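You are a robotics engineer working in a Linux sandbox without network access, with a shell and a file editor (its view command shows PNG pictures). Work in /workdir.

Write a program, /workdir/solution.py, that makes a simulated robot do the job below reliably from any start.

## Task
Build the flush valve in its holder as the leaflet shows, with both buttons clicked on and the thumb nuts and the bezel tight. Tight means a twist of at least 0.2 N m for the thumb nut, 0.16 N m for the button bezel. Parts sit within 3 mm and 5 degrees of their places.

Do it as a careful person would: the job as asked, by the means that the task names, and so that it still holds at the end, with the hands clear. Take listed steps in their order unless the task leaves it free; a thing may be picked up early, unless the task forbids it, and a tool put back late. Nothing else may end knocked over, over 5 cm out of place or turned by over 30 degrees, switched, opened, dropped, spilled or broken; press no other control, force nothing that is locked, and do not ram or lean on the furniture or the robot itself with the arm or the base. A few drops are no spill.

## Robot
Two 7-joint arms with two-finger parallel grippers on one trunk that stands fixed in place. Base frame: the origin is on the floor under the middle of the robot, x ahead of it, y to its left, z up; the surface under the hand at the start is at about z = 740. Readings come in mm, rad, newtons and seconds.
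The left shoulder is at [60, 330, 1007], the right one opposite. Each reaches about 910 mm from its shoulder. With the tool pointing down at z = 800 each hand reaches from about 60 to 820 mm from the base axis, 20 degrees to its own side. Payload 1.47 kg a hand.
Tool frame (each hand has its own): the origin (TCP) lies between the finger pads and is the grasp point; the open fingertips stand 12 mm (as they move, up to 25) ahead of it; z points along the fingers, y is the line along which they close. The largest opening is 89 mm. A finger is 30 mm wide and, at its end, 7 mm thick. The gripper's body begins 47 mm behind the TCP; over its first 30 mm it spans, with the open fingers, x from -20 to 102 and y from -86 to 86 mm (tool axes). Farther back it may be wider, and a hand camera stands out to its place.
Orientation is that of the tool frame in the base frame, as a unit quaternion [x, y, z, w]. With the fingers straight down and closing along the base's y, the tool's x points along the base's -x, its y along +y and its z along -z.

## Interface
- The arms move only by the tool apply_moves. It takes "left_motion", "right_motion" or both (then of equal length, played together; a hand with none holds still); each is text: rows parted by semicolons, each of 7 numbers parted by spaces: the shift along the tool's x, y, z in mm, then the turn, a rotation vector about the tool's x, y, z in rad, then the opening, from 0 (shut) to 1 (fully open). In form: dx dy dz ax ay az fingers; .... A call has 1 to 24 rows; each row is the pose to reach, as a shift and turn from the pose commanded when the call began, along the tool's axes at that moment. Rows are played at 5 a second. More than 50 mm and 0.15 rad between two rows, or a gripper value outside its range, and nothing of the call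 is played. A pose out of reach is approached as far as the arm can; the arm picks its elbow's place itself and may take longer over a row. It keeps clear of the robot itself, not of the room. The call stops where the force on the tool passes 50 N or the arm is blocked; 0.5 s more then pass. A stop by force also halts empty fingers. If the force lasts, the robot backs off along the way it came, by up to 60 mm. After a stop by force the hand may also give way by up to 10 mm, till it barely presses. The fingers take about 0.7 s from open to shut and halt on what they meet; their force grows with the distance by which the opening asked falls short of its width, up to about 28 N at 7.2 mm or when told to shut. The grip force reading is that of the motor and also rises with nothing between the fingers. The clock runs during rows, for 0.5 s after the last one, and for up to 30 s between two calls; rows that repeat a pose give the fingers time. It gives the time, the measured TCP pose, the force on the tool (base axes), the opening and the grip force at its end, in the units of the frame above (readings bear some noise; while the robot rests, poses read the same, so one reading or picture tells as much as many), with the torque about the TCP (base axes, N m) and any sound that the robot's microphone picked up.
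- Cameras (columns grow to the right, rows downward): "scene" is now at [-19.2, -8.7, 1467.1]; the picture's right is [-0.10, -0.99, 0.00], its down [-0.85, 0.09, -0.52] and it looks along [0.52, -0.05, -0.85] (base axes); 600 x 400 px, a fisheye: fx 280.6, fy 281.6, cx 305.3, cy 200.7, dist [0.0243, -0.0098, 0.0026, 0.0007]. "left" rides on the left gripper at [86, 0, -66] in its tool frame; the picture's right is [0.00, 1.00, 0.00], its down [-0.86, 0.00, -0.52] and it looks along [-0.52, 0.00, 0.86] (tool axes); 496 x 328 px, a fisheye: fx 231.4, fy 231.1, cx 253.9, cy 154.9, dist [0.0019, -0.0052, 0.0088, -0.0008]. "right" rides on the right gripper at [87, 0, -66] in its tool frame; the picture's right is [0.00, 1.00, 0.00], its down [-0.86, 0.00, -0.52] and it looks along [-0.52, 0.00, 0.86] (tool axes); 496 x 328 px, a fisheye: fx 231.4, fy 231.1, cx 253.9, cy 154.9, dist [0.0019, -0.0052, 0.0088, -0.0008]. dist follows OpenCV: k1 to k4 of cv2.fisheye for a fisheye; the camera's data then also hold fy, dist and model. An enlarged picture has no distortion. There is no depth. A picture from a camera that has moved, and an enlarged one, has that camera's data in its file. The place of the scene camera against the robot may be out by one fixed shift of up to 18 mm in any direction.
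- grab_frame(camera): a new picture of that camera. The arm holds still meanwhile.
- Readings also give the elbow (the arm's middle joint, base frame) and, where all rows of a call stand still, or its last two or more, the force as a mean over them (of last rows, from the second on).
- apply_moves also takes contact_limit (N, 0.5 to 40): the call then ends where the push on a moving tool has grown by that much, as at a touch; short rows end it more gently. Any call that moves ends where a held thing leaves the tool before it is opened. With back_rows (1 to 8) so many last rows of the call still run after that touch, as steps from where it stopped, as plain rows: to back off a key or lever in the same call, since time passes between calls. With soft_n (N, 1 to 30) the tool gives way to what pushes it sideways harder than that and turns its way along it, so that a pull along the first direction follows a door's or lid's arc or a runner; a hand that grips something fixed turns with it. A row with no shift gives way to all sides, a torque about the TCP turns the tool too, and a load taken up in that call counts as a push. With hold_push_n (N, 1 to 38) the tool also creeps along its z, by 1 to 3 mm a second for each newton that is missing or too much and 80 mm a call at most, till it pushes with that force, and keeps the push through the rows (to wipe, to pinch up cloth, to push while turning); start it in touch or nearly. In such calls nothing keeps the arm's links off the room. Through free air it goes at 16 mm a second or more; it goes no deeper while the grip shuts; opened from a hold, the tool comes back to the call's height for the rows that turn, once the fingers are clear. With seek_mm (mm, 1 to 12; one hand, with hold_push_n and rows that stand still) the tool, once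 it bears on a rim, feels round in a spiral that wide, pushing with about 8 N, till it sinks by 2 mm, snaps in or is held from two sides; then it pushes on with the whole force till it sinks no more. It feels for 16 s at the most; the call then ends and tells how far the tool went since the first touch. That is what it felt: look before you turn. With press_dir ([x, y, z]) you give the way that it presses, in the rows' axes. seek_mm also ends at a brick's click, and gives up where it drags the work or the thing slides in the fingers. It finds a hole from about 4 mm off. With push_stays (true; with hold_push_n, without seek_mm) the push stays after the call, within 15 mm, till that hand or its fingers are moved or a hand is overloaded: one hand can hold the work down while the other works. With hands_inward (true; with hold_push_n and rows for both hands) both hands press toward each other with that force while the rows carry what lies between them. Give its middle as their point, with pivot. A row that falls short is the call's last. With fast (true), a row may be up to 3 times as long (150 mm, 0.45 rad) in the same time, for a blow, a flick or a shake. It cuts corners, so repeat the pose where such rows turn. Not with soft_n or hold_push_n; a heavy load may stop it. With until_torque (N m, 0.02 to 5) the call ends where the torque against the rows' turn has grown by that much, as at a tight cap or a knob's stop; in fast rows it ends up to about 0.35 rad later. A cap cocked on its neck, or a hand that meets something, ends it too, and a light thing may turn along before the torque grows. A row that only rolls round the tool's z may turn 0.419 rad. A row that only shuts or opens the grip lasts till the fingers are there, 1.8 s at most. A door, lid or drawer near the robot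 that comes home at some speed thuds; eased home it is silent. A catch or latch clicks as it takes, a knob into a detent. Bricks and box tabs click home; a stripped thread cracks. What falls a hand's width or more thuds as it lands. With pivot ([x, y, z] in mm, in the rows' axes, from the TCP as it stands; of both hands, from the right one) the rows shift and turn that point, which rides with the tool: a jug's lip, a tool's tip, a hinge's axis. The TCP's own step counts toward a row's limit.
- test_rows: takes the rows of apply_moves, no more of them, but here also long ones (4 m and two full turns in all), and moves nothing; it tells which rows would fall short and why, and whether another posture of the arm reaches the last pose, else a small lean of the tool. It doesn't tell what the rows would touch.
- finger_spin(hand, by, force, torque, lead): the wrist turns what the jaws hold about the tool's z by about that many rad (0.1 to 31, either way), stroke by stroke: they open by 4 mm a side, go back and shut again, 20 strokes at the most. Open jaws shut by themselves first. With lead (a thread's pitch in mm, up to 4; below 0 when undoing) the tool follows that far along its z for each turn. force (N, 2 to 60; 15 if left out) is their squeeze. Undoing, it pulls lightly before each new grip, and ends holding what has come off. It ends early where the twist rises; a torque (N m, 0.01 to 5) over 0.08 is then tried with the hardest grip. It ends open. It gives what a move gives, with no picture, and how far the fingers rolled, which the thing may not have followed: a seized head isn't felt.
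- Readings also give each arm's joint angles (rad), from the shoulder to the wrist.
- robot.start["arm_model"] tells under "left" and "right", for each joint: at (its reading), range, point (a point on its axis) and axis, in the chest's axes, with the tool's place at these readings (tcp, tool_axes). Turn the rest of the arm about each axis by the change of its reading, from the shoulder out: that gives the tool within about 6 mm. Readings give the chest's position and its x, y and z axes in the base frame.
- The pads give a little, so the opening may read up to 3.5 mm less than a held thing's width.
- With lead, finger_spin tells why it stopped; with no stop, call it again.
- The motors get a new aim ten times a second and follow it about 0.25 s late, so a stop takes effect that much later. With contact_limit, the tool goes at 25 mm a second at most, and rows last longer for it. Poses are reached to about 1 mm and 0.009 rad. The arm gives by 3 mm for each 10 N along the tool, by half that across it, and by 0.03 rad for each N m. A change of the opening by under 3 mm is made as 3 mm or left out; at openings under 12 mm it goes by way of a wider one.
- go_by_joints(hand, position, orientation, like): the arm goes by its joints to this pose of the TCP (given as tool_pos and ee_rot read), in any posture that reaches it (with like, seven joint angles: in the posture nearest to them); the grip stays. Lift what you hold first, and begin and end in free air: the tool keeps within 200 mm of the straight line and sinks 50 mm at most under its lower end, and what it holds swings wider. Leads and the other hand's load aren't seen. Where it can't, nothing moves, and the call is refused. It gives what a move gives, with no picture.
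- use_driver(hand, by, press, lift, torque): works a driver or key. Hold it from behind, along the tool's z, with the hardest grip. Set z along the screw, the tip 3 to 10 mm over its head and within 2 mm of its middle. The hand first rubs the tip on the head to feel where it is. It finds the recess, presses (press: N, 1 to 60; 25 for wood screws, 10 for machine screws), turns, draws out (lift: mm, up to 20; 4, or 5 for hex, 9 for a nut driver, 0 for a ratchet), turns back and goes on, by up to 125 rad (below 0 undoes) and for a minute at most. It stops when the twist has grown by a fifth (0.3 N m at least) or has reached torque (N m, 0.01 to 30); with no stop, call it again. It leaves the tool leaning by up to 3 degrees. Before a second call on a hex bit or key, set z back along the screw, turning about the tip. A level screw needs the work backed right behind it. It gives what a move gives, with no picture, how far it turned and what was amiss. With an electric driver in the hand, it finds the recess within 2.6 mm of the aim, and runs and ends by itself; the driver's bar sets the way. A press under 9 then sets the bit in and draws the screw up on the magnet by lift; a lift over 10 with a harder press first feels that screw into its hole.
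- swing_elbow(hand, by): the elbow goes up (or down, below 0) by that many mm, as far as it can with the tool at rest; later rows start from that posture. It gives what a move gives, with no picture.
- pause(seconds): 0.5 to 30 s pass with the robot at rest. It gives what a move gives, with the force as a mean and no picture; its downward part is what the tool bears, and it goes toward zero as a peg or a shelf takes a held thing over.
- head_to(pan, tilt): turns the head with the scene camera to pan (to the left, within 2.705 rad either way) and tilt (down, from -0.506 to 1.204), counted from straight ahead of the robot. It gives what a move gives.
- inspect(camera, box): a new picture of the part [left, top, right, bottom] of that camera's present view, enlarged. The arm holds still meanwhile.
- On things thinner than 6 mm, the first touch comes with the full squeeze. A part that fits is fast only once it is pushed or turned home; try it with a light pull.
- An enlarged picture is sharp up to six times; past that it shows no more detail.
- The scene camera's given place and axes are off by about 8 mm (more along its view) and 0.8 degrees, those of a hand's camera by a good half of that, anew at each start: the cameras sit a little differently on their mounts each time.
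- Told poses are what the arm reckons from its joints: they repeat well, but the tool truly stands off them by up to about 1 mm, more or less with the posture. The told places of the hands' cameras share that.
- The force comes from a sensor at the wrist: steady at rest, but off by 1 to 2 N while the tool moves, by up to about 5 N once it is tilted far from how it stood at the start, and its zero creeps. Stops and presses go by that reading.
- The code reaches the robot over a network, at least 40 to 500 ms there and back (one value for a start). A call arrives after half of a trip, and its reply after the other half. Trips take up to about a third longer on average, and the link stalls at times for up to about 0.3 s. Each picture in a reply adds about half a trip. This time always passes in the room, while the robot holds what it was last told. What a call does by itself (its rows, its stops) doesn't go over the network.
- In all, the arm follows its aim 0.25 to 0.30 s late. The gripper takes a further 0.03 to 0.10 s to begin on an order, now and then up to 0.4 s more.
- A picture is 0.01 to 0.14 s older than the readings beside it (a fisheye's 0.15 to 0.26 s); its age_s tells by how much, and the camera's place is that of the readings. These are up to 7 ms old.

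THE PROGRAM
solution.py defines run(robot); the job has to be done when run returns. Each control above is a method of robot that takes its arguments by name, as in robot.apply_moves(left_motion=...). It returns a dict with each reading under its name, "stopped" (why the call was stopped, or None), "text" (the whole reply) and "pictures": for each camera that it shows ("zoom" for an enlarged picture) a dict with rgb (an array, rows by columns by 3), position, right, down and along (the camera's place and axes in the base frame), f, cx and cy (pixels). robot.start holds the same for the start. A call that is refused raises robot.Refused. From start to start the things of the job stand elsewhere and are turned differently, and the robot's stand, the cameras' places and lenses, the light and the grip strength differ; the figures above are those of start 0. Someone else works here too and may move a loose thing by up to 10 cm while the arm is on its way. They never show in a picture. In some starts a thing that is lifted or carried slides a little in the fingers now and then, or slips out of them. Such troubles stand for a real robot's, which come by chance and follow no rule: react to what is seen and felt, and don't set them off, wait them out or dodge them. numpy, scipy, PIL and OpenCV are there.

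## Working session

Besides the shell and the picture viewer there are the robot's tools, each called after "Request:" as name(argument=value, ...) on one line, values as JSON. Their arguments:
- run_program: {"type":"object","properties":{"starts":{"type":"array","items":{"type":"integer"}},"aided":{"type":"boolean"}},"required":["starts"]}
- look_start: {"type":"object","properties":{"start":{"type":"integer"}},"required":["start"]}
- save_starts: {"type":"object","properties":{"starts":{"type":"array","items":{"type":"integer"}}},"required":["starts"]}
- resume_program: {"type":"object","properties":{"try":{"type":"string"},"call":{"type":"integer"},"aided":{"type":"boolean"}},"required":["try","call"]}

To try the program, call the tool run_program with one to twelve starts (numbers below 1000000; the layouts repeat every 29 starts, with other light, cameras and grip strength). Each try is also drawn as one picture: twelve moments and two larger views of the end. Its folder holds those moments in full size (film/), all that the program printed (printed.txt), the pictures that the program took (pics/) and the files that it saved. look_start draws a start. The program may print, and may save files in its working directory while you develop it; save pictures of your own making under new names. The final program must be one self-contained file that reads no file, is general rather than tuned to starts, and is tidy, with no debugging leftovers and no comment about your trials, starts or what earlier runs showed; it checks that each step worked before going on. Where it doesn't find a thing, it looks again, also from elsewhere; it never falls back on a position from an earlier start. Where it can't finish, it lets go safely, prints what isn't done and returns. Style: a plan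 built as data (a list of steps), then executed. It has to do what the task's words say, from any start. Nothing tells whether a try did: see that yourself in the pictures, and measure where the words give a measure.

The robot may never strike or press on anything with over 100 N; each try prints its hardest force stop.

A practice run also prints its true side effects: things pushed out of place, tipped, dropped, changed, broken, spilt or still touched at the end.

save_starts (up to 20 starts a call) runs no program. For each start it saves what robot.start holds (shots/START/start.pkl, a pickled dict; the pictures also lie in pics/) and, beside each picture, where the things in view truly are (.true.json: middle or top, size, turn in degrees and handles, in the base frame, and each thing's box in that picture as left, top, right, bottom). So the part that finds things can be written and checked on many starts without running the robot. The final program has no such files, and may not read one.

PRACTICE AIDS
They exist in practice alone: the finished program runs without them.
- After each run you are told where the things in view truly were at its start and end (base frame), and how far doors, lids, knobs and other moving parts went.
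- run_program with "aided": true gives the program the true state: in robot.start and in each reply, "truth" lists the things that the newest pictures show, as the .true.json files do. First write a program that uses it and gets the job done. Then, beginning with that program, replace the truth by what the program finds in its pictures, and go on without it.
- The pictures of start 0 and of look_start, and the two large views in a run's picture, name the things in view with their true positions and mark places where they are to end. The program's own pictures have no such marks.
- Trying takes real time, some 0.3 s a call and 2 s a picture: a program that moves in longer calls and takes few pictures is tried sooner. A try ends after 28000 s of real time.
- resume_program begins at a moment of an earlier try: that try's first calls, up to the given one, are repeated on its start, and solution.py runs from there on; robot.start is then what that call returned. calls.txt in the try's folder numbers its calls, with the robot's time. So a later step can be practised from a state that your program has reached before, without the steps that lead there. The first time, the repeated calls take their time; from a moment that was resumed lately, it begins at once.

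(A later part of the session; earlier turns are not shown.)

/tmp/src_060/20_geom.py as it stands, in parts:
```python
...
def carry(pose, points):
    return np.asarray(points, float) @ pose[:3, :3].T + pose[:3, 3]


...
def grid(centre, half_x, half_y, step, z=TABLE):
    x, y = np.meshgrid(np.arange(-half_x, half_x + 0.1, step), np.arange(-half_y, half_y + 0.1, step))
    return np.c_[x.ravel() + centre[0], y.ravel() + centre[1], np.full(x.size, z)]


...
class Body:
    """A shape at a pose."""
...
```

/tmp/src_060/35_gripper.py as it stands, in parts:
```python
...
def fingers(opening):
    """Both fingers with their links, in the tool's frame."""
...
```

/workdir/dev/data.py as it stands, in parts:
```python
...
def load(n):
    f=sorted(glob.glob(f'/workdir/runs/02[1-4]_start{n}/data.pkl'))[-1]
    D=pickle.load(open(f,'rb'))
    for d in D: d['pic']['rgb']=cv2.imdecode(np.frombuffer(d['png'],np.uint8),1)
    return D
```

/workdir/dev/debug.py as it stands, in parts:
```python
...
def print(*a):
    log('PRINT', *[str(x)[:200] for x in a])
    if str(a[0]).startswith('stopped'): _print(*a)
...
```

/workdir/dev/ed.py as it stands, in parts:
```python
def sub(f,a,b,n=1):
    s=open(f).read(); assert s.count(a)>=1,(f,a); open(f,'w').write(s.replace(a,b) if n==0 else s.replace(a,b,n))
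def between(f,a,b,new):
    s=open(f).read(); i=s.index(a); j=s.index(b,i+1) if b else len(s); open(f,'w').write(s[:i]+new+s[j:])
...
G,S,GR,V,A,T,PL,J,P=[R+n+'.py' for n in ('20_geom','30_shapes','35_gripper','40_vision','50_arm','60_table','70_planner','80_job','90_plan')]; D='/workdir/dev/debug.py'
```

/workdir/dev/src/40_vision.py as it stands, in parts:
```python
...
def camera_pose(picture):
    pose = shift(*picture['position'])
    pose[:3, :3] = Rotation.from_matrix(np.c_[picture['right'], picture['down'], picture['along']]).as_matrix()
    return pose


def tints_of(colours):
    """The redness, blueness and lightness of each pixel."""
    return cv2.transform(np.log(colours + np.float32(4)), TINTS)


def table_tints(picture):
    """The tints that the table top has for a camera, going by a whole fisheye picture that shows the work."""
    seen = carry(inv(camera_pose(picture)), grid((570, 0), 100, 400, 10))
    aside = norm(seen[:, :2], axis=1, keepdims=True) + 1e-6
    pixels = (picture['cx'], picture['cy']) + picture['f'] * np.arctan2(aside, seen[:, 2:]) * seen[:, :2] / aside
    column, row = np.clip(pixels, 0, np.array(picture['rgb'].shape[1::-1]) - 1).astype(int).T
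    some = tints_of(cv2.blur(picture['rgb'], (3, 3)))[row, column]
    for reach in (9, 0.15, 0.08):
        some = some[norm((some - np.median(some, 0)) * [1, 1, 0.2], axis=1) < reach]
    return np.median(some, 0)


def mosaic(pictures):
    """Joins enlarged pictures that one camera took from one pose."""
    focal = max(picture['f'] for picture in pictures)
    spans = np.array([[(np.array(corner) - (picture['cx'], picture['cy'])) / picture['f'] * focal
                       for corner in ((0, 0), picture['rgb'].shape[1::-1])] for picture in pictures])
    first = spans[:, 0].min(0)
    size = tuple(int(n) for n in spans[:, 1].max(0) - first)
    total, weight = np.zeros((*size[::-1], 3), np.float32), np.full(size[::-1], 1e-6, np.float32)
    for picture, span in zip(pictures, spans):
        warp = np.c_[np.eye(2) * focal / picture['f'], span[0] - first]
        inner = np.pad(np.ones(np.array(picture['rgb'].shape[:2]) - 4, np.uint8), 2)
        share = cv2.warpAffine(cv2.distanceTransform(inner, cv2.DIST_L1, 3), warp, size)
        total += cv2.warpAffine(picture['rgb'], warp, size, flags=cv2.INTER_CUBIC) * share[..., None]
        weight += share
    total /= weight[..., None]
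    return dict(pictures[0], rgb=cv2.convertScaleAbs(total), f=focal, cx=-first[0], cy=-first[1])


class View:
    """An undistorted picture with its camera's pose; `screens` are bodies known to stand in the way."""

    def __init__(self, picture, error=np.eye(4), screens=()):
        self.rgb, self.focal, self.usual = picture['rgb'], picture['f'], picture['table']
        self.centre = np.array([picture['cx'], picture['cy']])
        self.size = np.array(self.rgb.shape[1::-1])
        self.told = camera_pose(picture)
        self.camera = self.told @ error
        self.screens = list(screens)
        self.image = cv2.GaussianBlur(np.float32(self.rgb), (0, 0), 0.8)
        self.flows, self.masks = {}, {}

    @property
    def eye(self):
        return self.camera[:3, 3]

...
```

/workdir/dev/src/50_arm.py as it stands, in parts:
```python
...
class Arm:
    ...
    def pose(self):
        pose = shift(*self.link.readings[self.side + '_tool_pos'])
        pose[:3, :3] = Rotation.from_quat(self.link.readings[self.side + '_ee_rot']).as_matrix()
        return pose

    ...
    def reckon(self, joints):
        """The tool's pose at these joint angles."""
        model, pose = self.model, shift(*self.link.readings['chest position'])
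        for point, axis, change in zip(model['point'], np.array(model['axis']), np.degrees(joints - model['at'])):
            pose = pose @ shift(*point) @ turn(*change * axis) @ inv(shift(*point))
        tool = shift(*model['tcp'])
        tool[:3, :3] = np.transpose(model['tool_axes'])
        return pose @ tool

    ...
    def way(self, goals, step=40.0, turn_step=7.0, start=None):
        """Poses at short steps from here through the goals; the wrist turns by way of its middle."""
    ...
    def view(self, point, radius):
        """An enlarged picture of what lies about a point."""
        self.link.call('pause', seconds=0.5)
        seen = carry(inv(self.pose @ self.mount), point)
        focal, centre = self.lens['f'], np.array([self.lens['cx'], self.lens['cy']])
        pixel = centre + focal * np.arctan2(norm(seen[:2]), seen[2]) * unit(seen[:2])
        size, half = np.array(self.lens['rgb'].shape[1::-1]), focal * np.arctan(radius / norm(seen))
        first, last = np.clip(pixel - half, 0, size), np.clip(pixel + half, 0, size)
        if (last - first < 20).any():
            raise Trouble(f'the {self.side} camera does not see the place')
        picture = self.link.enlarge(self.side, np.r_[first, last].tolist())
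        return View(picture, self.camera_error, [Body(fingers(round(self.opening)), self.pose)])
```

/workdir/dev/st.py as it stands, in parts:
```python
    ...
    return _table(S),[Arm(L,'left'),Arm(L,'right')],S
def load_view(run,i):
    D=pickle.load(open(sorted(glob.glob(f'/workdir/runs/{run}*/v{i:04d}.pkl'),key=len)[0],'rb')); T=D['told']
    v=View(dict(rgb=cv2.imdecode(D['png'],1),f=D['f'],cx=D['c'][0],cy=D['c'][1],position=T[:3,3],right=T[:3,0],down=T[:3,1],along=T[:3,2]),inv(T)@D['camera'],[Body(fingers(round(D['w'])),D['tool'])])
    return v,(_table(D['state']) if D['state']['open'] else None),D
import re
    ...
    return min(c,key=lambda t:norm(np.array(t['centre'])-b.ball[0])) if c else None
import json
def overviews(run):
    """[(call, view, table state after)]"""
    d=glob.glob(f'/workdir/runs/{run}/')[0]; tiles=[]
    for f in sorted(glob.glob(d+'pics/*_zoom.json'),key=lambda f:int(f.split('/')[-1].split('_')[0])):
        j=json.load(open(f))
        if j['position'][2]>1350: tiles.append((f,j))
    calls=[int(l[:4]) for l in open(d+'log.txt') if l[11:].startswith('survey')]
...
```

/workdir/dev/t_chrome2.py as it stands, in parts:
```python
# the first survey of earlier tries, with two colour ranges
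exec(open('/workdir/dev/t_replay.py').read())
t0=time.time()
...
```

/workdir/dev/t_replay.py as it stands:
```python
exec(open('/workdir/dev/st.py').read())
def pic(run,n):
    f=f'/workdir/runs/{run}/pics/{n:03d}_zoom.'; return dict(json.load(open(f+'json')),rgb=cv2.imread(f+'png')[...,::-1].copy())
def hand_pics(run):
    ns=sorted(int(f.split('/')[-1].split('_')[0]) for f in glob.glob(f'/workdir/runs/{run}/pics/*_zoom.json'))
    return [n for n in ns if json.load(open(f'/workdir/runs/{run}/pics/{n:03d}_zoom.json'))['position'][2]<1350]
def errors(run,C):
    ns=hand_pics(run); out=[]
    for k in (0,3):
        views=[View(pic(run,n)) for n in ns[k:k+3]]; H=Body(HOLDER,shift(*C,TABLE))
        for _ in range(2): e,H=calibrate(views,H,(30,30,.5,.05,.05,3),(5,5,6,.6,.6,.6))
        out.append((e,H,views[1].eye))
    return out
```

```bash
cd /workdir; cp /tmp/src_060/50_arm.py dev/src/50_arm.py; cat > /tmp/e.py <<'E'
exec(open('/workdir/dev/ed.py').read())
between(V,'def table_tints(picture):','def mosaic(','''def table_tints(picture):
    """The tints that the table top has for a camera, going by a picture that shows most of it."""
    seen = carry(inv(camera_pose(picture)), grid((570, 0), 100, 400, 10))
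    aside = norm(seen[:, :2], axis=1, keepdims=True) + 1e-6
    spread = np.arctan2(aside, seen[:, 2:]) / aside if 'dist' in picture else 1 / seen[:, 2:]
    pixels = (picture['cx'], picture['cy']) + picture['f'] * spread * seen[:, :2]
    column, row = np.clip(pixels, 0, np.array(picture['rgb'].shape[1::-1]) - 1).astype(int).T
    some = tints_of(picture['rgb'][None, row, column])[0]
    for _ in range(3):
        strangeness = norm((some - np.median(some, 0)) * [1, 1, 0.2], axis=1)
        some = some[strangeness <= np.percentile(strangeness, 75)]
    return np.median(some, 0)


''')
sub(V,'''    """An undistorted picture with its camera's pose; `screens` are bodies known to stand in the way."""

    def __init__(self, picture, error=np.eye(4), screens=()):
        self.rgb, self.focal, self.usual = picture['rgb'], picture['f'], picture['table']
''','''    """An undistorted picture with its camera's pose.

    `screens` are bodies known to stand in the way. A close view needs a `wide` one by the same camera to judge colours.
    """

    def __init__(self, picture, error=np.eye(4), screens=(), wide=None):
        self.rgb, self.focal = picture['rgb'], picture['f']
        self.usual = table_tints(wide or picture)
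''')
sub(A,"[Body(fingers(round(self.opening)), self.pose)])","[Body(fingers(round(self.opening)), self.pose)], self.lens)")
sub('/workdir/dev/st.py',"[Body(fingers(round(D['w'])),D['tool'])])\n    return v,","[Body(fingers(round(D['w'])),D['tool'])],wide_of(run,D))\n    return v,")
sub('/workdir/dev/st.py',"def load_view(","""import json
def start_pic(run,c):
    f=sorted(glob.glob(f'/workdir/runs/{run}*/'),key=len)[0]+f'pics/000_{c}.'; return dict(json.load(open(f+'json')),rgb=cv2.imread(f+'png')[...,::-1].copy())
def wide_of(run,D):
    e=inv(D['told'])@D['camera']; k=int(np.argmin([norm(e-[x for x in a.values() if getattr(x,'shape',0)==(4,4) and norm(x[:3,3])<30][0]) for a in D['state']['arms']]))
    return start_pic(run,('left','right')[k])
def load_view(""")
E
python /tmp/e.py; diff dev/src/50_arm.py /tmp/src_060/50_arm.py; cat runs/060_start4377/pics/010_zoom.json; echo; python -c "
import pickle; S=pickle.load(open('/workdir/shots/5003/start.pkl','rb')); print({k:type(v) for k,v in S['pictures']['left'].items()}, type(S['pictures']['left']))"
cat > /tmp/h.py <<'E'
exec(open('/workdir/dev/t_replay.py').read())
def old(v):
    some = tints_of(v.image[::3, ::3]).reshape(-1, 3); some = some[(some[:, 0] < -0.04) & (some[:, 1] < 0.05) & (some[:, 2] > 3.3)]
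    return np.median(some, 0)
seen={}; 
for d in sorted(glob.glob('/workdir/runs/0[3-6]*/')):
    run=d.split('/')[-2]; s=run.split('start')[1]
    if s in seen: continue
    ns=sorted(int(f.split('/')[-1].split('_')[0]) for f in glob.glob(d+'pics/*_zoom.json'))
    if len(ns)<12: continue
    hp=[n for n in ns[:40] if json.load(open(d+f'pics/{n:03d}_zoom.json'))['position'][2]<1350]
    if len(hp)<6 or hp[0] in ns[:6] or ns[0]>30: continue
    try: vs=[View(mosaic([pic(run,n) for n in ns[:6]]))]+[View(pic(run,n),wide=start_pic(run,c)) for n,c in ((hp[1],'right'),(hp[4],'left'))]
    except Exception as e: print(run,repr(e)); continue
    seen[s]=[(*(v.usual-v.ground),*(v.ground-old(v))) for v in vs]
    if np.abs(np.array(seen[s])[:,[0,1,3,4]]).max()>0.02: print(run,np.array(seen[s]).round(2).tolist())
A=np.array(list(seen.values())); print(A.shape); np.set_printoptions(precision=3)
print(A.min(0)); print(A.max(0))
E
python /tmp/h.py
```

```text
260c260
<         return View(picture, self.camera_error, [Body(fingers(round(self.opening)), self.pose)], self.lens)
---
>         return View(picture, self.camera_error, [Body(fingers(round(self.opening)), self.pose)])
{"position": [-10.3, 0.0, 1476.0], "right": [0.0002, -1.0, 0.0], "down": [-0.7954, -0.0002, -0.6061], "along": [0.6061, 0.0001, -0.7954], "f": 830.5, "cx": 783.9, "cy": 501.1, "age_s": 0.23}
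{'position': <class 'numpy.ndarray'>, 'right': <class 'numpy.ndarray'>, 'down': <class 'numpy.ndarray'>, 'along': <class 'numpy.ndarray'>, 'f': <class 'float'>, 'cx': <class 'float'>, 'cy': <class 'float'>, 'fy': <class 'float'>, 'dist': <class 'numpy.ndarray'>, 'model': <class 'str'>, 'age_s': <class 'float'>, 'rgb': <class 'numpy.ndarray'>} <class 'dict'>
034_start1 [[-0.0, 0.0, 0.029999999329447746, -0.0, -0.0, 0.0], [-0.029999999329447746, -0.009999999776482582, 0.11999999731779099, 0.009999999776482582, 0.0, 0.009999999776482582], [-0.019999999552965164, -0.009999999776482582, 0.25, 0.0, 0.0, -0.0]]
034_start11 [[-0.0, 0.0, 0.029999999329447746, -0.009999999776482582, -0.0, -0.019999999552965164], [-0.029999999329447746, -0.009999999776482582, -0.10000000149011612, -0.0, -0.0, -0.009999999776482582], [-0.019999999552965164, -0.009999999776482582, 0.05999999865889549, -0.0, -0.0, -0.0]]
034_start17 [[-0.0, 0.0, 0.029999999329447746, 0.0, -0.0, -0.0], [-0.029999999329447746, -0.009999999776482582, -0.05999999865889549, -0.0, 0.0, 0.0], [-0.019999999552965164, -0.009999999776482582, -0.009999999776482582, -0.0, 0.0, 0.0]]
034_start19 [[-0.0, 0.0, 0.019999999552965164, -0.0, -0.0, 0.0], [-0.009999999776482582, -0.0, 0.029999999329447746, -0.0, 0.0, 0.0], [-0.03999999910593033, -0.009999999776482582, -0.009999999776482582, -0.0, -0.0, 0.0]]
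034_start3 [[-0.0, 0.0, 0.019999999552965164, -0.0, -0.0, 0.0], [-0.029999999329447746, -0.009999999776482582, 0.019999999552965164, -0.0, 0.0, 0.0], [-0.019999999552965164, -0.009999999776482582, 0.09000000357627869, -0.0, 0.0, 0.0]]
034_start4 [[-0.0, 0.0, 0.019999999552965164, -0.0, -0.0, 0.0], [-0.029999999329447746, -0.009999999776482582, -0.009999999776482582, -0.0, -0.0, 0.0], [-0.019999999552965164, -0.009999999776482582, 0.10000000149011612, -0.0, -0.0, -0.0]]
034_start6 [[-0.0, 0.0, 0.029999999329447746, 0.0, -0.0, -0.0], [-0.05000000074505806, 0.0, 0.07999999821186066, -0.0, 0.0, 0.0], [0.0, -0.009999999776482582, 0.23000000417232513, 0.0, 0.0, -0.0]]
034_start8 [[-0.0, 0.0, 0.029999999329447746, 0.0, -0.0, -0.0], [-0.019999999552965164, -0.009999999776482582, 0.07000000029802322, -0.0, -0.0, 0.0], [-0.019999999552965164, -0.009999999776482582, -0.03999999910593033, -0.0, -0.0, -0.0]]
034_start9 [[-0.009999999776482582, 0.009999999776482582, 0.05999999865889549, -0.0, 0.0, 0.0], [-0.019999999552965164, -0.0, 0.03999999910593033, -0.0, 0.0, 0.0], [-0.019999999552965164, -0.009999999776482582, 0.019999999552965164, 0.0, -0.0, -0.0]]
040_start0 [[-0.0, 0.0, 0.029999999329447746, -0.0, -0.0, 0.0], [-0.029999999329447746, -0.009999999776482582, 0.019999999552965164, -0.0, -0.0, 0.009999999776482582], [-0.019999999552965164, -0.009999999776482582, 0.15000000596046448, -0.0, -0.0, 0.0]]
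040_start10 [[-0.0, 0.0, 0.019999999552965164, 0.0, 0.0, 0.0], [-0.09000000357627869, 0.07999999821186066, 0.15000000596046448, -0.009999999776482582, -0.0, -0.0], [0.05000000074505806, -0.10000000149011612, -0.1599999964237213, 0.0, 0.0, 0.009999999776482582]]
040_start12 [[-0.0, 0.0, 0.029999999329447746, -0.0, -0.0, 0.0], [-0.019999999552965164, 0.019999999552965164, 0.25, -0.0, -0.0, -0.0], [-0.019999999552965164, -0.029999999329447746, -0.3100000023841858, -0.0, -0.0, -0.0]]
040_start13 [[-0.0, 0.0, 0.019999999552965164, -0.0, -0.0, 0.0], [0.009999999776482582, -0.029999999329447746, -0.09000000357627869, 0.0, -0.0, -0.0], [-0.05000000074505806, 0.019999999552965164, 0.20000000298023224, 0.0, 0.0, -0.0]]
040_start14 [[-0.0, 0.0, 0.019999999552965164, -0.0, -0.0, 0.0], [-0.019999999552965164, -0.009999999776482582, 0.15000000596046448, -0.0, -0.0, -0.009999999776482582], [-0.019999999552965164, -0.009999999776482582, 0.05999999865889549, -0.0, 0.0, 0.0]]
040_start15 [[-0.0, 0.0, 0.029999999329447746, 0.0, -0.0, -0.0], [-0.019999999552965164, -0.009999999776482582, -0.10000000149011612, -0.0, -0.0, -0.0], [-0.019999999552965164, -0.009999999776482582, 0.05000000074505806, 0.0, -0.0, -0.0]]
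040_start16 [[-0.0, 0.0, 0.019999999552965164, -0.0, 0.0, 0.0], [-0.029999999329447746, -0.0, -0.05000000074505806, -0.0, -0.0, 0.0], [-0.019999999552965164, 0.0, 0.07000000029802322, -0.0, 0.0, 0.0]]
040_start2 [[-0.0, 0.0, 0.029999999329447746, -0.0, -0.0, 0.0], [-0.009999999776482582, -0.009999999776482582, 0.05000000074505806, -0.0, 0.0, 0.0], [-0.03999999910593033, -0.0, 0.10000000149011612, -0.0, 0.0, 0.0]]
040_start7 [[-0.0, 0.0, 0.03999999910593033, 0.0, -0.0, -0.0], [-0.029999999329447746, -0.009999999776482582, 0.05999999865889549, -0.0, 0.0, 0.0], [-0.019999999552965164, -0.0, 0.15000000596046448, -0.0, 0.0, 0.0]]
047_start29 [[-0.009999999776482582, 0.0, 0.029999999329447746, -0.0, -0.0, 0.0], [-0.009999999776482582, -0.03999999910593033, -0.07999999821186066, -0.0, -0.0, 0.0], [-0.029999999329447746, 0.019999999552965164, 0.07000000029802322, -0.0, 0.0, 0.009999999776482582]]
047_start31 [[-0.0, 0.0, 0.019999999552965164, -0.0, -0.0, 0.0], [0.0, -0.029999999329447746, 0.1599999964237213, -0.0, 0.0, 0.0], [-0.05000000074505806, 0.009999999776482582, -0.09000000357627869, -0.0, 0.0, 0.0]]
047_start35 [[-0.0, 0.0, 0.029999999329447746, -0.0, 0.0, 0.0], [-0.019999999552965164, -0.0, 0.12999999523162842, -0.0, 0.0, 0.0], [-0.029999999329447746, -0.009999999776482582, -0.009999999776482582, -0.0, 0.0, 0.0]]
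047_start36 [[-0.0, 0.0, 0.029999999329447746, 0.0, -0.0, -0.0], [-0.029999999329447746, 0.0, 0.029999999329447746, 0.0, -0.0, -0.0], [-0.029999999329447746, 0.0, 0.05999999865889549, -0.0, 0.0, 0.0]]
047_start39 [[-0.0, 0.0, 0.029999999329447746, 0.0, -0.0, -0.0], [-0.07999999821186066, 0.05999999865889549, -0.0, -0.0, -0.0, 0.0], [0.029999999329447746, -0.07999999821186066, -0.12999999523162842, 0.0, 0.0, 0.009999999776482582]]
047_start41 [[-0.0, 0.0, 0.019999999552965164, -0.0, -0.0, 0.0], [-0.05999999865889549, -0.009999999776482582, -0.18000000715255737, -0.0, 0.0, 0.009999999776482582], [0.0, -0.009999999776482582, 0.20999999344348907, -0.0, -0.0, 0.0]]
047_start42 [[-0.0, 0.0, 0.019999999552965164, -0.0, -0.0, 0.0], [-0.029999999329447746, -0.05000000074505806, 0.009999999776482582, -0.0, -0.0, 0.0], [-0.009999999776482582, 0.03999999910593033, 0.05999999865889549, -0.0, -0.009999999776482582, -0.0]]
047_start43 [[-0.0, 0.0, 0.009999999776482582, -0.0, -0.0, 0.0], [-0.029999999329447746, -0.009999999776482582, -0.019999999552965164, 0.0, -0.0, -0.0], [-0.019999999552965164, -0.009999999776482582, -0.05999999865889549, -0.0, 0.0, 0.0]]
047_start44 [[-0.0, 0.0, 0.019999999552965164, 0.0, -0.0, -0.0], [-0.019999999552965164, -0.009999999776482582, -0.07999999821186066, 0.009999999776482582, 0.0, 0.0], [-0.019999999552965164, -0.009999999776482582, 0.029999999329447746, 0.0, -0.0, 0.0]]
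047_start45 [[-0.0, 0.0, 0.009999999776482582, -0.0, 0.0, 0.0], [-0.019999999552965164, -0.009999999776482582, -0.009999999776482582, -0.0, 0.0, 0.0], [-0.019999999552965164, -0.009999999776482582, -0.10000000149011612, -0.0, 0.0, 0.0]]
048_start30 [[-0.0, 0.0, 0.019999999552965164, -0.0, 0.0, 0.0], [-0.029999999329447746, -0.009999999776482582, -0.1599999964237213, -0.0, 0.0, 0.0], [-0.019999999552965164, -0.009999999776482582, 0.05999999865889549, -0.0, 0.0, 0.0]]
048_start32 [[-0.0, 0.0, 0.019999999552965164, -0.0, -0.0, 0.0], [-0.019999999552965164, -0.009999999776482582, -0.03999999910593033, -0.0, 0.0, 0.0], [-0.019999999552965164, -0.009999999776482582, -0.029999999329447746, -0.0, 0.0, 0.0]]
048_start33 [[-0.0, 0.0, 0.009999999776482582, 0.0, -0.0, -0.0], [-0.029999999329447746, -0.009999999776482582, -0.029999999329447746, 0.0, -0.0, -0.0], [-0.019999999552965164, -0.009999999776482582, 0.10000000149011612, 0.0, -0.0, -0.0]]
048_start34 [[-0.0, 0.0, 0.019999999552965164, -0.0, -0.0, 0.0], [-0.019999999552965164, -0.0, 0.009999999776482582, 0.0, -0.0, -0.0], [-0.029999999329447746, -0.009999999776482582, -0.18000000715255737, -0.0, 0.0, 0.0]]
050_start20 [[-0.0, 0.0, 0.05999999865889549, -0.0, -0.0, 0.0], [-0.019999999552965164, -0.009999999776482582, 0.07000000029802322, -0.0, 0.0, 0.0], [-0.019999999552965164, -0.009999999776482582, 0.1599999964237213, -0.0, 0.0, 0.0]]
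050_start21 [[-0.0, 0.0, 0.03999999910593033, -0.0, -0.0, 0.0], [-0.029999999329447746, -0.009999999776482582, 0.12999999523162842, -0.0, -0.0, 0.0], [-0.019999999552965164, -0.009999999776482582, 0.07000000029802322, -0.0, -0.0, -0.0]]
050_start22 [[-0.0, 0.0, 0.019999999552965164, -0.0, -0.0, 0.0], [-0.029999999329447746, -0.019999999552965164, 0.11999999731779099, 0.0, 0.0, -0.0], [-0.009999999776482582, 0.009999999776482582, 0.07999999821186066, 0.0, -0.0, -0.0]]
050_start23 [[-0.0, 0.0, 0.029999999329447746, -0.0, 0.0, 0.0], [-0.019999999552965164, -0.009999999776482582, 0.019999999552965164, 0.0, -0.0, -0.0], [-0.019999999552965164, -0.009999999776482582, 0.05000000074505806, 0.0, -0.0, -0.0]]
050_start24 [[-0.0, 0.0, 0.019999999552965164, 0.0, -0.0, -0.0], [-0.029999999329447746, 0.0, 0.09000000357627869, 0.0, -0.0, -0.0], [-0.029999999329447746, 0.009999999776482582, 0.12999999523162842, 0.0, -0.0, -0.0]]
050_start25 [[-0.0, 0.0, 0.03999999910593033, -0.0, -0.0, 0.0], [-0.029999999329447746, -0.009999999776482582, 0.12999999523162842, -0.0, 0.0, 0.0], [-0.029999999329447746, -0.009999999776482582, 0.019999999552965164, -0.0, 0.0, 0.0]]
050_start26 [[-0.0, 0.0, 0.029999999329447746, -0.0, 0.0, 0.0], [-0.029999999329447746, -0.009999999776482582, 0.0, 0.0, -0.0, -0.0], [-0.019999999552965164, -0.009999999776482582, 0.07000000029802322, 0.0, 0.0, -0.0]]
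050_start27 [[-0.0, 0.0, 0.019999999552965164, -0.0, -0.0, 0.0], [-0.019999999552965164, -0.009999999776482582, 0.09000000357627869, -0.0, -0.0, 0.0], [-0.019999999552965164, -0.009999999776482582, 0.09000000357627869, -0.0, -0.0, -0.0]]
050_start28 [[-0.0, 0.0, 0.05000000074505806, -0.0, 0.0, 0.0], [-0.019999999552965164, -0.009999999776482582, 0.019999999552965164, -0.0, 0.0, 0.0], [-0.009999999776482582, -0.009999999776482582, 0.15000000596046448, -0.0, -0.0, -0.0]]
050_start37 [[-0.0, 0.0, 0.019999999552965164, -0.0, -0.0, 0.0], [-0.029999999329447746, -0.0, -0.05000000074505806, -0.0, 0.0, 0.0], [-0.019999999552965164, -0.009999999776482582, 0.09000000357627869, -0.0, 0.0, 0.0]]
053_start49 [[-0.0, 0.009999999776482582, 0.05999999865889549, -0.0, 0.0, 0.0], [-0.019999999552965164, -0.0, 0.14000000059604645, -0.0, 0.0, 0.0], [-0.019999999552965164, -0.009999999776482582, 0.09000000357627869, 0.0, -0.0, -0.0]]
054_start38 [[-0.0, 0.009999999776482582, 0.07000000029802322, -0.0, -0.0, 0.0], [-0.019999999552965164, -0.0, 0.019999999552965164, -0.0, 0.0, -0.0], [-0.019999999552965164, -0.0, -0.019999999552965164, 0.0, -0.0, -0.0]]
054_start40 [[-0.0, 0.0, 0.029999999329447746, -0.0, -0.0, 0.0], [-0.029999999329447746, -0.009999999776482582, -0.03999999910593033, -0.0, -0.0, -0.009999999776482582], [-0.029999999329447746, -0.009999999776482582, 0.03999999910593033, -0.0, 0.0, 0.0]]
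054_start46 [[-0.0, 0.0, 0.029999999329447746, 0.0, -0.0, -0.0], [0.009999999776482582, -0.03999999910593033, 0.0, 0.0, -0.0, -0.0], [-0.05999999865889549, 0.029999999329447746, 0.09000000357627869, 0.0, 0.0, -0.0]]
054_start48 [[-0.0, 0.0, 0.019999999552965164, -0.0, -0.0, 0.0], [-0.019999999552965164, -0.009999999776482582, 0.03999999910593033, -0.0, 0.0, 0.0], [-0.029999999329447746, -0.0, -0.03999999910593033, -0.0, 0.0, 0.0]]
054_start51 [[-0.0, 0.0, 0.03999999910593033, -0.019999999552965164, 0.009999999776482582, -0.03999999910593033], [-0.029999999329447746, -0.009999999776482582, 0.05999999865889549, 0.0, -0.0, 0.0], [-0.029999999329447746, -0.009999999776482582, 0.2800000011920929, 0.0, -0.0, -0.0]]
054_start60 [[-0.0, 0.0, 0.029999999329447746, -0.0, -0.0, -0.0], [0.07000000029802322, -0.09000000357627869, 0.15000000596046448, -0.0, -0.0, -0.0], [-0.10000000149011612, 0.09000000357627869, 0.03999999910593033, -0.03999999910593033, -0.009999999776482582, -0.029999999329447746]]
054_start65 [[-0.0, 0.0, 0.03999999910593033, -0.0, 0.0, 0.0], [-0.019999999552965164, -0.009999999776482582, 0.019999999552965164, -0.0, -0.0, 0.0], [-0.029999999329447746, -0.009999999776482582, 0.05000000074505806, -0.0, -0.0, 0.0]]
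054_start68 [[-0.0, 0.0, 0.03999999910593033, -0.0, 0.0, 0.0], [0.07999999821186066, 0.3400000035762787, 0.5099999904632568, -0.20999999344348907, -0.20999999344348907, -0.550000011920929], [0.07999999821186066, -0.15000000596046448, 0.11999999731779099, 0.0, -0.0, -0.0]]
054_start73 [[-0.0, 0.0, 0.019999999552965164, -0.0, 0.0, 0.0], [-0.019999999552965164, -0.009999999776482582, 0.03999999910593033, -0.0, 0.0, 0.0], [-0.029999999329447746, -0.009999999776482582, 0.0, -0.0, 0.0, 0.0]]
054_start74 [[-0.0, 0.0, 0.019999999552965164, 0.0, -0.0, -0.0], [-0.019999999552965164, -0.009999999776482582, 0.07000000029802322, -0.0, 0.0, 0.0], [-0.019999999552965164, -0.009999999776482582, -0.009999999776482582, -0.0, -0.0, -0.0]]
056_start100 [[-0.0, 0.009999999776482582, 0.029999999329447746, 0.0, -0.0, -0.0], [0.019999999552965164, -0.05999999865889549, 0.07999999821186066, 0.0, 0.0, -0.0], [-0.07000000029802322, 0.05000000074505806, 0.03999999910593033, -0.0, -0.0, 0.0]]
056_start1027 [[-0.0, 0.0, 0.019999999552965164, -0.0, 0.0, 0.0], [-0.019999999552965164, -0.009999999776482582, -0.019999999552965164, -0.0, -0.0, -0.009999999776482582], [-0.019999999552965164, -0.009999999776482582, 0.12999999523162842, -0.0, 0.0, 0.0]]
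056_start203 [[-0.0, 0.0, 0.029999999329447746, 0.0, -0.0, -0.0], [-0.029999999329447746, -0.029999999329447746, -0.20000000298023224, -0.0, -0.0, 0.0], [-0.009999999776482582, 0.009999999776482582, 0.23999999463558197, -0.0, 0.0, 0.0]]
056_start306 [[-0.0, 0.0, 0.009999999776482582, -0.0, 0.0, 0.0], [-0.019999999552965164, -0.009999999776482582, -0.009999999776482582, -0.0, 0.0, 0.0], [-0.019999999552965164, -0.009999999776482582, -0.07000000029802322, -0.0, 0.0, 0.0]]
056_start409 [[-0.0, 0.0, 0.029999999329447746, -0.0, -0.0, -0.0], [-0.029999999329447746, -0.0, 0.05999999865889549, -0.0, 0.0, 0.0], [-0.029999999329447746, -0.0, 0.029999999329447746, -0.0, -0.0, 0.0]]
056_start512 [[-0.0, 0.0, 0.029999999329447746, -0.0, -0.0, 0.0], [0.0, -0.019999999552965164, 0.0, 0.0, -0.0, -0.0], [-0.05999999865889549, 0.0, -0.029999999329447746, -0.0, 0.0, 0.0]]
056_start615 [[-0.0, 0.0, 0.019999999552965164, -0.0, -0.0, 0.0], [-0.019999999552965164, -0.009999999776482582, 0.10999999940395355, -0.0, -0.0, -0.0], [-0.019999999552965164, -0.009999999776482582, 0.10000000149011612, -0.0, -0.0, -0.0]]
056_start718 [[-0.0, 0.0, 0.05000000074505806, -0.0, -0.0, 0.0], [-0.05999999865889549, 0.029999999329447746, -0.09000000357627869, 0.0, -0.0, -0.0], [0.009999999776482582, -0.05000000074505806, 0.05999999865889549, 0.0, -0.0, -0.0]]
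056_start924 [[-0.0, 0.009999999776482582, 0.05000000074505806, -0.0, -0.0, 0.0], [-0.029999999329447746, -0.0, 0.1599999964237213, -0.0, -0.0, -0.0], [-0.019999999552965164, -0.009999999776482582, 0.10000000149011612, -0.0, -0.0, 0.0]]
057_start1452 [[-0.0, 0.0, 0.019999999552965164, 0.0, -0.0, -0.0], [-0.029999999329447746, -0.019999999552965164, -0.20000000298023224, -0.0, 0.0, 0.0], [-0.019999999552965164, -0.0, 0.029999999329447746, 0.0, -0.0, -0.0]]
057_start1454 [[-0.0, 0.0, 0.029999999329447746, -0.0, -0.0, 0.0], [-0.029999999329447746, -0.009999999776482582, 0.07000000029802322, -0.0, 0.0, 0.009999999776482582], [-0.019999999552965164, -0.009999999776482582, 0.10000000149011612, -0.0, -0.0, 0.0]]
057_start1455 [[-0.0, 0.009999999776482582, 0.019999999552965164, 0.0, -0.0, -0.0], [-0.029999999329447746, -0.0, -0.019999999552965164, 0.0, -0.0, -0.0], [-0.019999999552965164, -0.0, -0.019999999552965164, 0.0, -0.0, -0.0]]
057_start1457 [[-0.0, 0.0, 0.029999999329447746, -0.0, 0.0, 0.0], [-0.019999999552965164, -0.0, 0.07999999821186066, 0.0, -0.0, -0.0], [-0.019999999552965164, -0.009999999776482582, -0.029999999329447746, -0.0, -0.0, 0.0]]
057_start1460 [[-0.0, 0.0, 0.03999999910593033, 0.0, -0.0, -0.0], [-0.009999999776482582, -0.029999999329447746, 0.0, 0.0, -0.0, -0.0], [-0.03999999910593033, 0.009999999776482582, 0.07999999821186066, -0.0, 0.0, 0.0]]
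057_start1461 [[-0.0, 0.0, 0.029999999329447746, -0.0, -0.0, 0.0], [-0.029999999329447746, -0.0, 0.1599999964237213, -0.0, -0.0, -0.0], [-0.029999999329447746, -0.0, -0.03999999910593033, -0.0, -0.0, -0.0]]
057_start1464 [[-0.0, 0.009999999776482582, 0.03999999910593033, -0.0, -0.0, 0.0], [-0.029999999329447746, 0.009999999776482582, 0.10000000149011612, -0.0, 0.0, 0.0], [-0.019999999552965164, 0.009999999776482582, 0.15000000596046448, -0.009999999776482582, -0.0, -0.009999999776482582]]
057_start1465 [[-0.009999999776482582, 0.0, 0.029999999329447746, -0.0, -0.0, -0.0], [-0.019999999552965164, -0.009999999776482582, -0.07999999821186066, 0.0, -0.0, -0.0], [-0.019999999552965164, -0.009999999776482582, -0.18000000715255737, -0.0, -0.0, -0.0]]
057_start1467 [[-0.0, 0.0, 0.03999999910593033, -0.0, -0.0, 0.0], [-0.03999999910593033, 0.029999999329447746, 0.09000000357627869, -0.0, 0.0, 0.0], [-0.0, -0.05000000074505806, 0.14000000059604645, -0.0, 0.0, 0.0]]
057_start1468 [[-0.009999999776482582, -0.0, -0.0, -0.0, -0.0, 0.0], [-0.019999999552965164, -0.009999999776482582, 0.05000000074505806, -0.0, 0.0, 0.0], [-0.019999999552965164, -0.019999999552965164, -0.2199999988079071, -0.0, -0.0, 0.0]]
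058_start2030 [[-0.0, 0.0, 0.029999999329447746, 0.0, -0.0, -0.0], [-0.05000000074505806, 0.05000000074505806, 0.029999999329447746, -0.0, 0.0, 0.0], [0.009999999776482582, -0.07000000029802322, 0.029999999329447746, -0.0, 0.0, 0.0]]
058_start2031 [[-0.0, 0.0, 0.019999999552965164, 0.0, -0.0, -0.0], [-0.029999999329447746, -0.009999999776482582, 0.07999999821186066, -0.0, -0.0, -0.009999999776482582], [-0.029999999329447746, -0.009999999776482582, 0.09000000357627869, -0.0, -0.0, 0.0]]
058_start2035 [[-0.0, 0.0, 0.029999999329447746, 0.0, -0.0, -0.0], [-0.029999999329447746, -0.009999999776482582, -0.05999999865889549, -0.0, 0.0, 0.0], [-0.019999999552965164, -0.009999999776482582, 0.05999999865889549, 0.0, -0.0, -0.0]]
058_start2042 [[-0.0, 0.0, 0.029999999329447746, -0.0, -0.0, 0.0], [-0.009999999776482582, -0.019999999552965164, 0.14000000059604645, -0.0, 0.0, 0.0], [-0.03999999910593033, 0.0, -0.07000000029802322, -0.0, 0.0, 0.0]]
058_start2043 [[-0.0, 0.0, 0.019999999552965164, 0.0, -0.0, -0.0], [-0.019999999552965164, -0.03999999910593033, -0.10999999940395355, 0.0, -0.0, -0.0], [-0.019999999552965164, 0.019999999552965164, 0.019999999552965164, 0.0, -0.0, -0.0]]
058_start2050 [[-0.0, 0.009999999776482582, 0.05999999865889549, 0.0, -0.0, -0.0], [-0.019999999552965164, 0.0, 0.12999999523162842, -0.0, -0.0, 0.0], [-0.019999999552965164, -0.0, 0.15000000596046448, -0.0, 0.0, 0.0]]
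058_start2051 [[-0.0, 0.0, 0.029999999329447746, -0.0, 0.0, 0.0], [-0.029999999329447746, -0.009999999776482582, -0.05000000074505806, -0.0, 0.0, 0.009999999776482582], [-0.029999999329447746, -0.009999999776482582, -0.019999999552965164, -0.0, -0.0, -0.0]]
058_start2053 [[-0.0, 0.0, 0.029999999329447746, -0.0, 0.0, 0.0], [-0.029999999329447746, -0.009999999776482582, -0.009999999776482582, -0.0, -0.0, 0.009999999776482582], [-0.029999999329447746, -0.009999999776482582, 0.05999999865889549, -0.0, -0.0, -0.0]]
058_start2054 [[-0.0, 0.0, 0.019999999552965164, -0.0, -0.0, 0.0], [-0.019999999552965164, -0.019999999552965164, -0.029999999329447746, -0.0, -0.0, 0.0], [-0.019999999552965164, -0.009999999776482582, -0.07000000029802322, -0.0, -0.0, -0.0]]
058_start2056 [[-0.0, 0.0, 0.029999999329447746, -0.0, 0.0, 0.0], [-0.029999999329447746, -0.009999999776482582, -0.12999999523162842, -0.0, 0.0, 0.0], [-0.019999999552965164, -0.0, 0.10999999940395355, 0.0, -0.0, -0.019999999552965164]]
058_start2057 [[-0.0, 0.0, 0.029999999329447746, -0.0, -0.0, 0.0], [-0.019999999552965164, -0.009999999776482582, 0.029999999329447746, -0.0, -0.0, 0.0], [-0.019999999552965164, -0.009999999776482582, 0.03999999910593033, -0.0, -0.0, -0.0]]
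059_start2903 [[-0.0, 0.0, 0.019999999552965164, -0.0, -0.0, 0.0], [-0.029999999329447746, -0.0, 0.14000000059604645, 0.0, -0.0, -0.009999999776482582], [-0.019999999552965164, -0.009999999776482582, -0.11999999731779099, -0.0, -0.0, -0.0]]
059_start2906 [[-0.0, 0.0, 0.029999999329447746, -0.0, -0.0, 0.0], [-0.03999999910593033, -0.0, 0.10999999940395355, -0.0, -0.0, 0.0], [-0.009999999776482582, -0.009999999776482582, 0.009999999776482582, -0.0, 0.0, 0.0]]
059_start2909 [[-0.009999999776482582, 0.019999999552965164, 0.07000000029802322, -0.0, -0.0, 0.0], [-0.019999999552965164, 0.009999999776482582, 0.07000000029802322, -0.0, 0.0, 0.0], [-0.029999999329447746, 0.009999999776482582, 0.11999999731779099, -0.0, 0.0, 0.0]]
059_start2912 [[-0.009999999776482582, 0.0, 0.019999999552965164, -0.0, -0.0, 0.0], [-0.019999999552965164, 0.019999999552965164, 0.029999999329447746, -0.0, 0.0, 0.0], [-0.029999999329447746, -0.03999999910593033, 0.07999999821186066, -0.0, 0.0, 0.0]]
059_start2916 [[-0.0, 0.0, 0.019999999552965164, -0.0, -0.0, 0.0], [-0.019999999552965164, -0.009999999776482582, -0.0, -0.0, -0.0, 0.009999999776482582], [-0.019999999552965164, -0.009999999776482582, -0.029999999329447746, -0.0, 0.0, 0.0]]
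059_start2919 [[-0.0, 0.0, 0.029999999329447746, -0.0, -0.0, 0.0], [0.029999999329447746, -0.05999999865889549, -0.05000000074505806, -0.0, -0.0, -0.0], [-0.09000000357627869, 0.05000000074505806, 0.25, -0.009999999776482582, -0.0, -0.0]]
059_start2922 [[-0.0, 0.0, 0.03999999910593033, -0.0, -0.0, 0.0], [-0.019999999552965164, -0.05999999865889549, -0.1899999976158142, -0.0, 0.0, 0.0], [-0.019999999552965164, 0.03999999910593033, 0.25, -0.0, 0.0, 0.0]]
059_start2925 [[-0.0, 0.0, 0.029999999329447746, -0.0, -0.0, 0.0], [-0.019999999552965164, -0.0, 0.14000000059604645, -0.0, -0.0, 0.0], [-0.019999999552965164, -0.0, 0.07000000029802322, -0.0, -0.0, 0.0]]
059_start2927 [[-0.0, 0.0, 0.019999999552965164, -0.0, -0.0, 0.0], [-0.029999999329447746, -0.0, 0.03999999910593033, -0.0, -0.0, 0.0], [-0.019999999552965164, -0.009999999776482582, -0.11999999731779099, -0.0, -0.0, 0.0]]
060_start4353 [[-0.0, 0.0, 0.019999999552965164, -0.0, -0.0, 0.0], [-0.019999999552965164, -0.009999999776482582, 0.019999999552965164, -0.0, 0.0, 0.009999999776482582], [-0.019999999552965164, -0.009999999776482582, -0.029999999329447746, -0.0, 0.0, 0.0]]
060_start4356 [[-0.009999999776482582, 0.0, 0.019999999552965164, -0.0, 0.0, 0.0], [-0.019999999552965164, 0.03999999910593033, 0.07000000029802322, -0.0, -0.0, 0.0], [-0.029999999329447746, -0.05000000074505806, 0.009999999776482582, -0.0, 0.0, 0.009999999776482582]]
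060_start4359 [[-0.009999999776482582, 0.009999999776482582, 0.07000000029802322, -0.0, -0.0, 0.0], [-0.029999999329447746, 0.009999999776482582, 0.07999999821186066, -0.0, -0.0, 0.0], [-0.029999999329447746, 0.009999999776482582, 0.05999999865889549, -0.0, -0.0, 0.0]]
060_start4362 [[-0.0, 0.0, 0.019999999552965164, 0.0, -0.0, -0.0], [-0.05999999865889549, 0.05000000074505806, -0.029999999329447746, -0.0, 0.0, 0.0], [0.009999999776482582, -0.05999999865889549, 0.09000000357627869, -0.0, 0.0, 0.0]]
060_start4366 [[-0.0, 0.0, 0.019999999552965164, -0.0, 0.0, 0.0], [-0.019999999552965164, -0.0, 0.019999999552965164, 0.0, -0.0, -0.0], [-0.029999999329447746, -0.009999999776482582, -0.019999999552965164, -0.0, 0.0, 0.0]]
060_start4369 [[-0.0, 0.0, 0.019999999552965164, -0.0, -0.0, 0.0], [-0.019999999552965164, -0.019999999552965164, -0.07000000029802322, -0.0, -0.0, 0.0], [-0.019999999552965164, 0.009999999776482582, -0.0, -0.0, -0.0, 0.0]]
060_start4370 [[-0.0, 0.0, 0.05000000074505806, -0.0, -0.0, 0.0], [-0.019999999552965164, -0.0, 0.009999999776482582, -0.0, -0.0, 0.0], [-0.019999999552965164, -0.009999999776482582, 0.05000000074505806, -0.0, -0.0, -0.0]]
060_start4372 [[-0.0, 0.0, 0.03999999910593033, -0.0, 0.0, 0.0], [-0.03999999910593033, 0.029999999329447746, 0.05999999865889549, -0.0, 0.0, 0.0], [-0.009999999776482582, -0.03999999910593033, -0.07999999821186066, -0.0, 0.0, 0.0]]
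060_start4375 [[-0.0, 0.0, 0.029999999329447746, -0.0, -0.0, -0.009999999776482582], [-0.029999999329447746, -0.0, 0.019999999552965164, -0.0, -0.0, 0.009999999776482582], [-0.019999999552965164, -0.009999999776482582, 0.17000000178813934, -0.0, -0.0, -0.0]]
060_start4377 [[-0.0, 0.0, 0.019999999552965164, -0.0, -0.0, 0.0], [-0.029999999329447746, -0.009999999776482582, 0.05000000074505806, -0.0, 0.0, 0.0], [-0.019999999552965164, -0.009999999776482582, 0.019999999552965164, 0.0, 0.0, 0.0]]
(108, 3, 6)
[[-0.008 -0.002 -0.014 -0.02  -0.003 -0.039]
 [-0.086 -0.092 -0.203 -0.207 -0.206 -0.548]
 [-0.097 -0.149 -0.312 -0.037 -0.015 -0.031]]
[[-0.     0.015  0.073  0.001  0.011  0.004]
 [ 0.079  0.341  0.509  0.011  0.005  0.013]
 [ 0.084  0.085  0.279  0.004  0.001  0.009]]
```

```bash
cd /workdir; sed -i 's/some = some\[(some\[:, 0\] < 0.1) \& (some\[:, 1\] < 0.21)/some = some[(some[:, 0] < 0.12) \& (some[:, 1] < 0.22)/' dev/src/40_vision.py; grep -n "0.12) &" dev/src/40_vision.py; grep -n "def survey" -A32 dev/src/80_job.py
python - <<'E'
s=open('/tmp/h.py').read()
s=s.replace("((hp[1],'right'),(hp[4],'left'))","zip((hp[1],hp[4]),sides)").replace("    try: vs=","    sides=re.findall(r'inspect.*?(left|right)',open(d+'calls.txt').read())[:4:3]\n    try: vs=")
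s=s.replace("[:,[0,1,3,4]]).max()>0.02: print(run,np.array(seen[s]).round(2).tolist())","[:,[0,1,3,4]]).max()>0.05: print(run,sides)")
open('/tmp/h.py','w').write(s)
E
grep -m9 inspect runs/060_start4377/calls.txt | tail -3 | cut -c1-120; python /tmp/h.py 2>&1 | tail -20
```

```text
116:        some = some[(some[:, 0] < 0.12) & (some[:, 1] < 0.22) & (some[:, 2] > -1.35)]
99:    def survey(self, overview):
100-        self.table.chart(overview, 95)
101-        self.table.gather(overview)
102-        self.table.gather(overview)
103-        self.table.sort_buttons(overview)
104-        self.table.chart(overview, 50)
105-
106-    def haunts(self, shape, near):
107-        """Where a missing part may be: about its last place, where the head sees a sign of it, or anywhere."""
108-        yield from near
109-        yield from self.table.clues(self.overview(), shape)
110-        yield from (rack.middle for rack in self.table.of(RACK) if shape is ROD)
111-        yield self.table.block.origin + [0, 0, 80]
112-        for y, x in product((0, 230, -230, 460, -460), (-110, 130)):
113-            yield from self.table.on_top(self.table.block.origin + [[x, y, 0]], 0)
114-
115-    def search(self, shape, near, wary):
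116-        """Looks for a missing part. If one view doesn't show it, or if wary of single views, it compares three."""
117-        table = self.table
118-        for place in self.haunts(shape, near):
119-            views = []
120-            for winding in (0, 120, -120):
121-                with suppress(Trouble):
122-                    views.append(self.look_at(place, 170, winding=winding))
123-                    if not wary:
124-                        table.refresh(views[-1])
125-                if not table.missing(shape):
126-                    return
127-            if len(views) > 1:
128-                table.examine(views, shape, place)
129-            if not table.missing(shape):
130-                return
131-        if not table.of(shape):
16 37.1 s inspect
20 43.1 s inspect
24 49.1 s inspect
Traceback (most recent call last):
  File "/tmp/h.py", line 13, in <module>
    sides=re.findall(r'inspect.*?(left|right)',open(d+'calls.txt').read())[:4:3]
                                               ~~~~^^^^^^^^^^^^^^^
FileNotFoundError: [Errno 2] No such file or directory: '/workdir/runs/059_start2903/calls.txt'
```

```bash
cd /workdir; ls runs/060_start4377/pics | grep png | sort -n | sed -n 4,24p | tr '\n' ' '; python - <<'E'
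s=open('/tmp/h.py').read()
s=s.replace("    sides=re.findall(r'inspect.*?(left|right)',open(d+'calls.txt').read())[:4:3]\n","""    g=[old(View(pic(run,n))) for n in (hp[1],hp[4])]; u={c:table_tints(start_pic(run,c)) for c in ('left','right')}
    sides=min((('left','right'),('right','left')),key=lambda S:sum(norm((u[c]-x)[:2]+[0.025,0]) for c,x in zip(S,g)))
""")
open('/tmp/h.py','w').write(s)
E
python /tmp/h.py 2>&1 | tail -20
```

```text
010_zoom.png 011_zoom.png 012_zoom.png 013_zoom.png 014_zoom.png 015_zoom.png 021_zoom.png 026_zoom.png 031_zoom.png 044_zoom.png 049_zoom.png 054_zoom.png 059_zoom.png 060_zoom.png 061_zoom.png 062_zoom.png 063_zoom.png 064_zoom.png 071_zoom.png 076_zoom.png 081_zoom.png (108, 3, 6)
[[-0.008 -0.002 -0.014 -0.02  -0.003 -0.04 ]
 [-0.034 -0.017 -0.201 -0.005 -0.003 -0.015]
 [-0.031 -0.017 -0.214 -0.005 -0.005 -0.023]]
[[-0.     0.015  0.073  0.002  0.011  0.006]
 [-0.015  0.009  0.163  0.011  0.005  0.007]
 [-0.014  0.009  0.283  0.004  0.001  0.005]]
```

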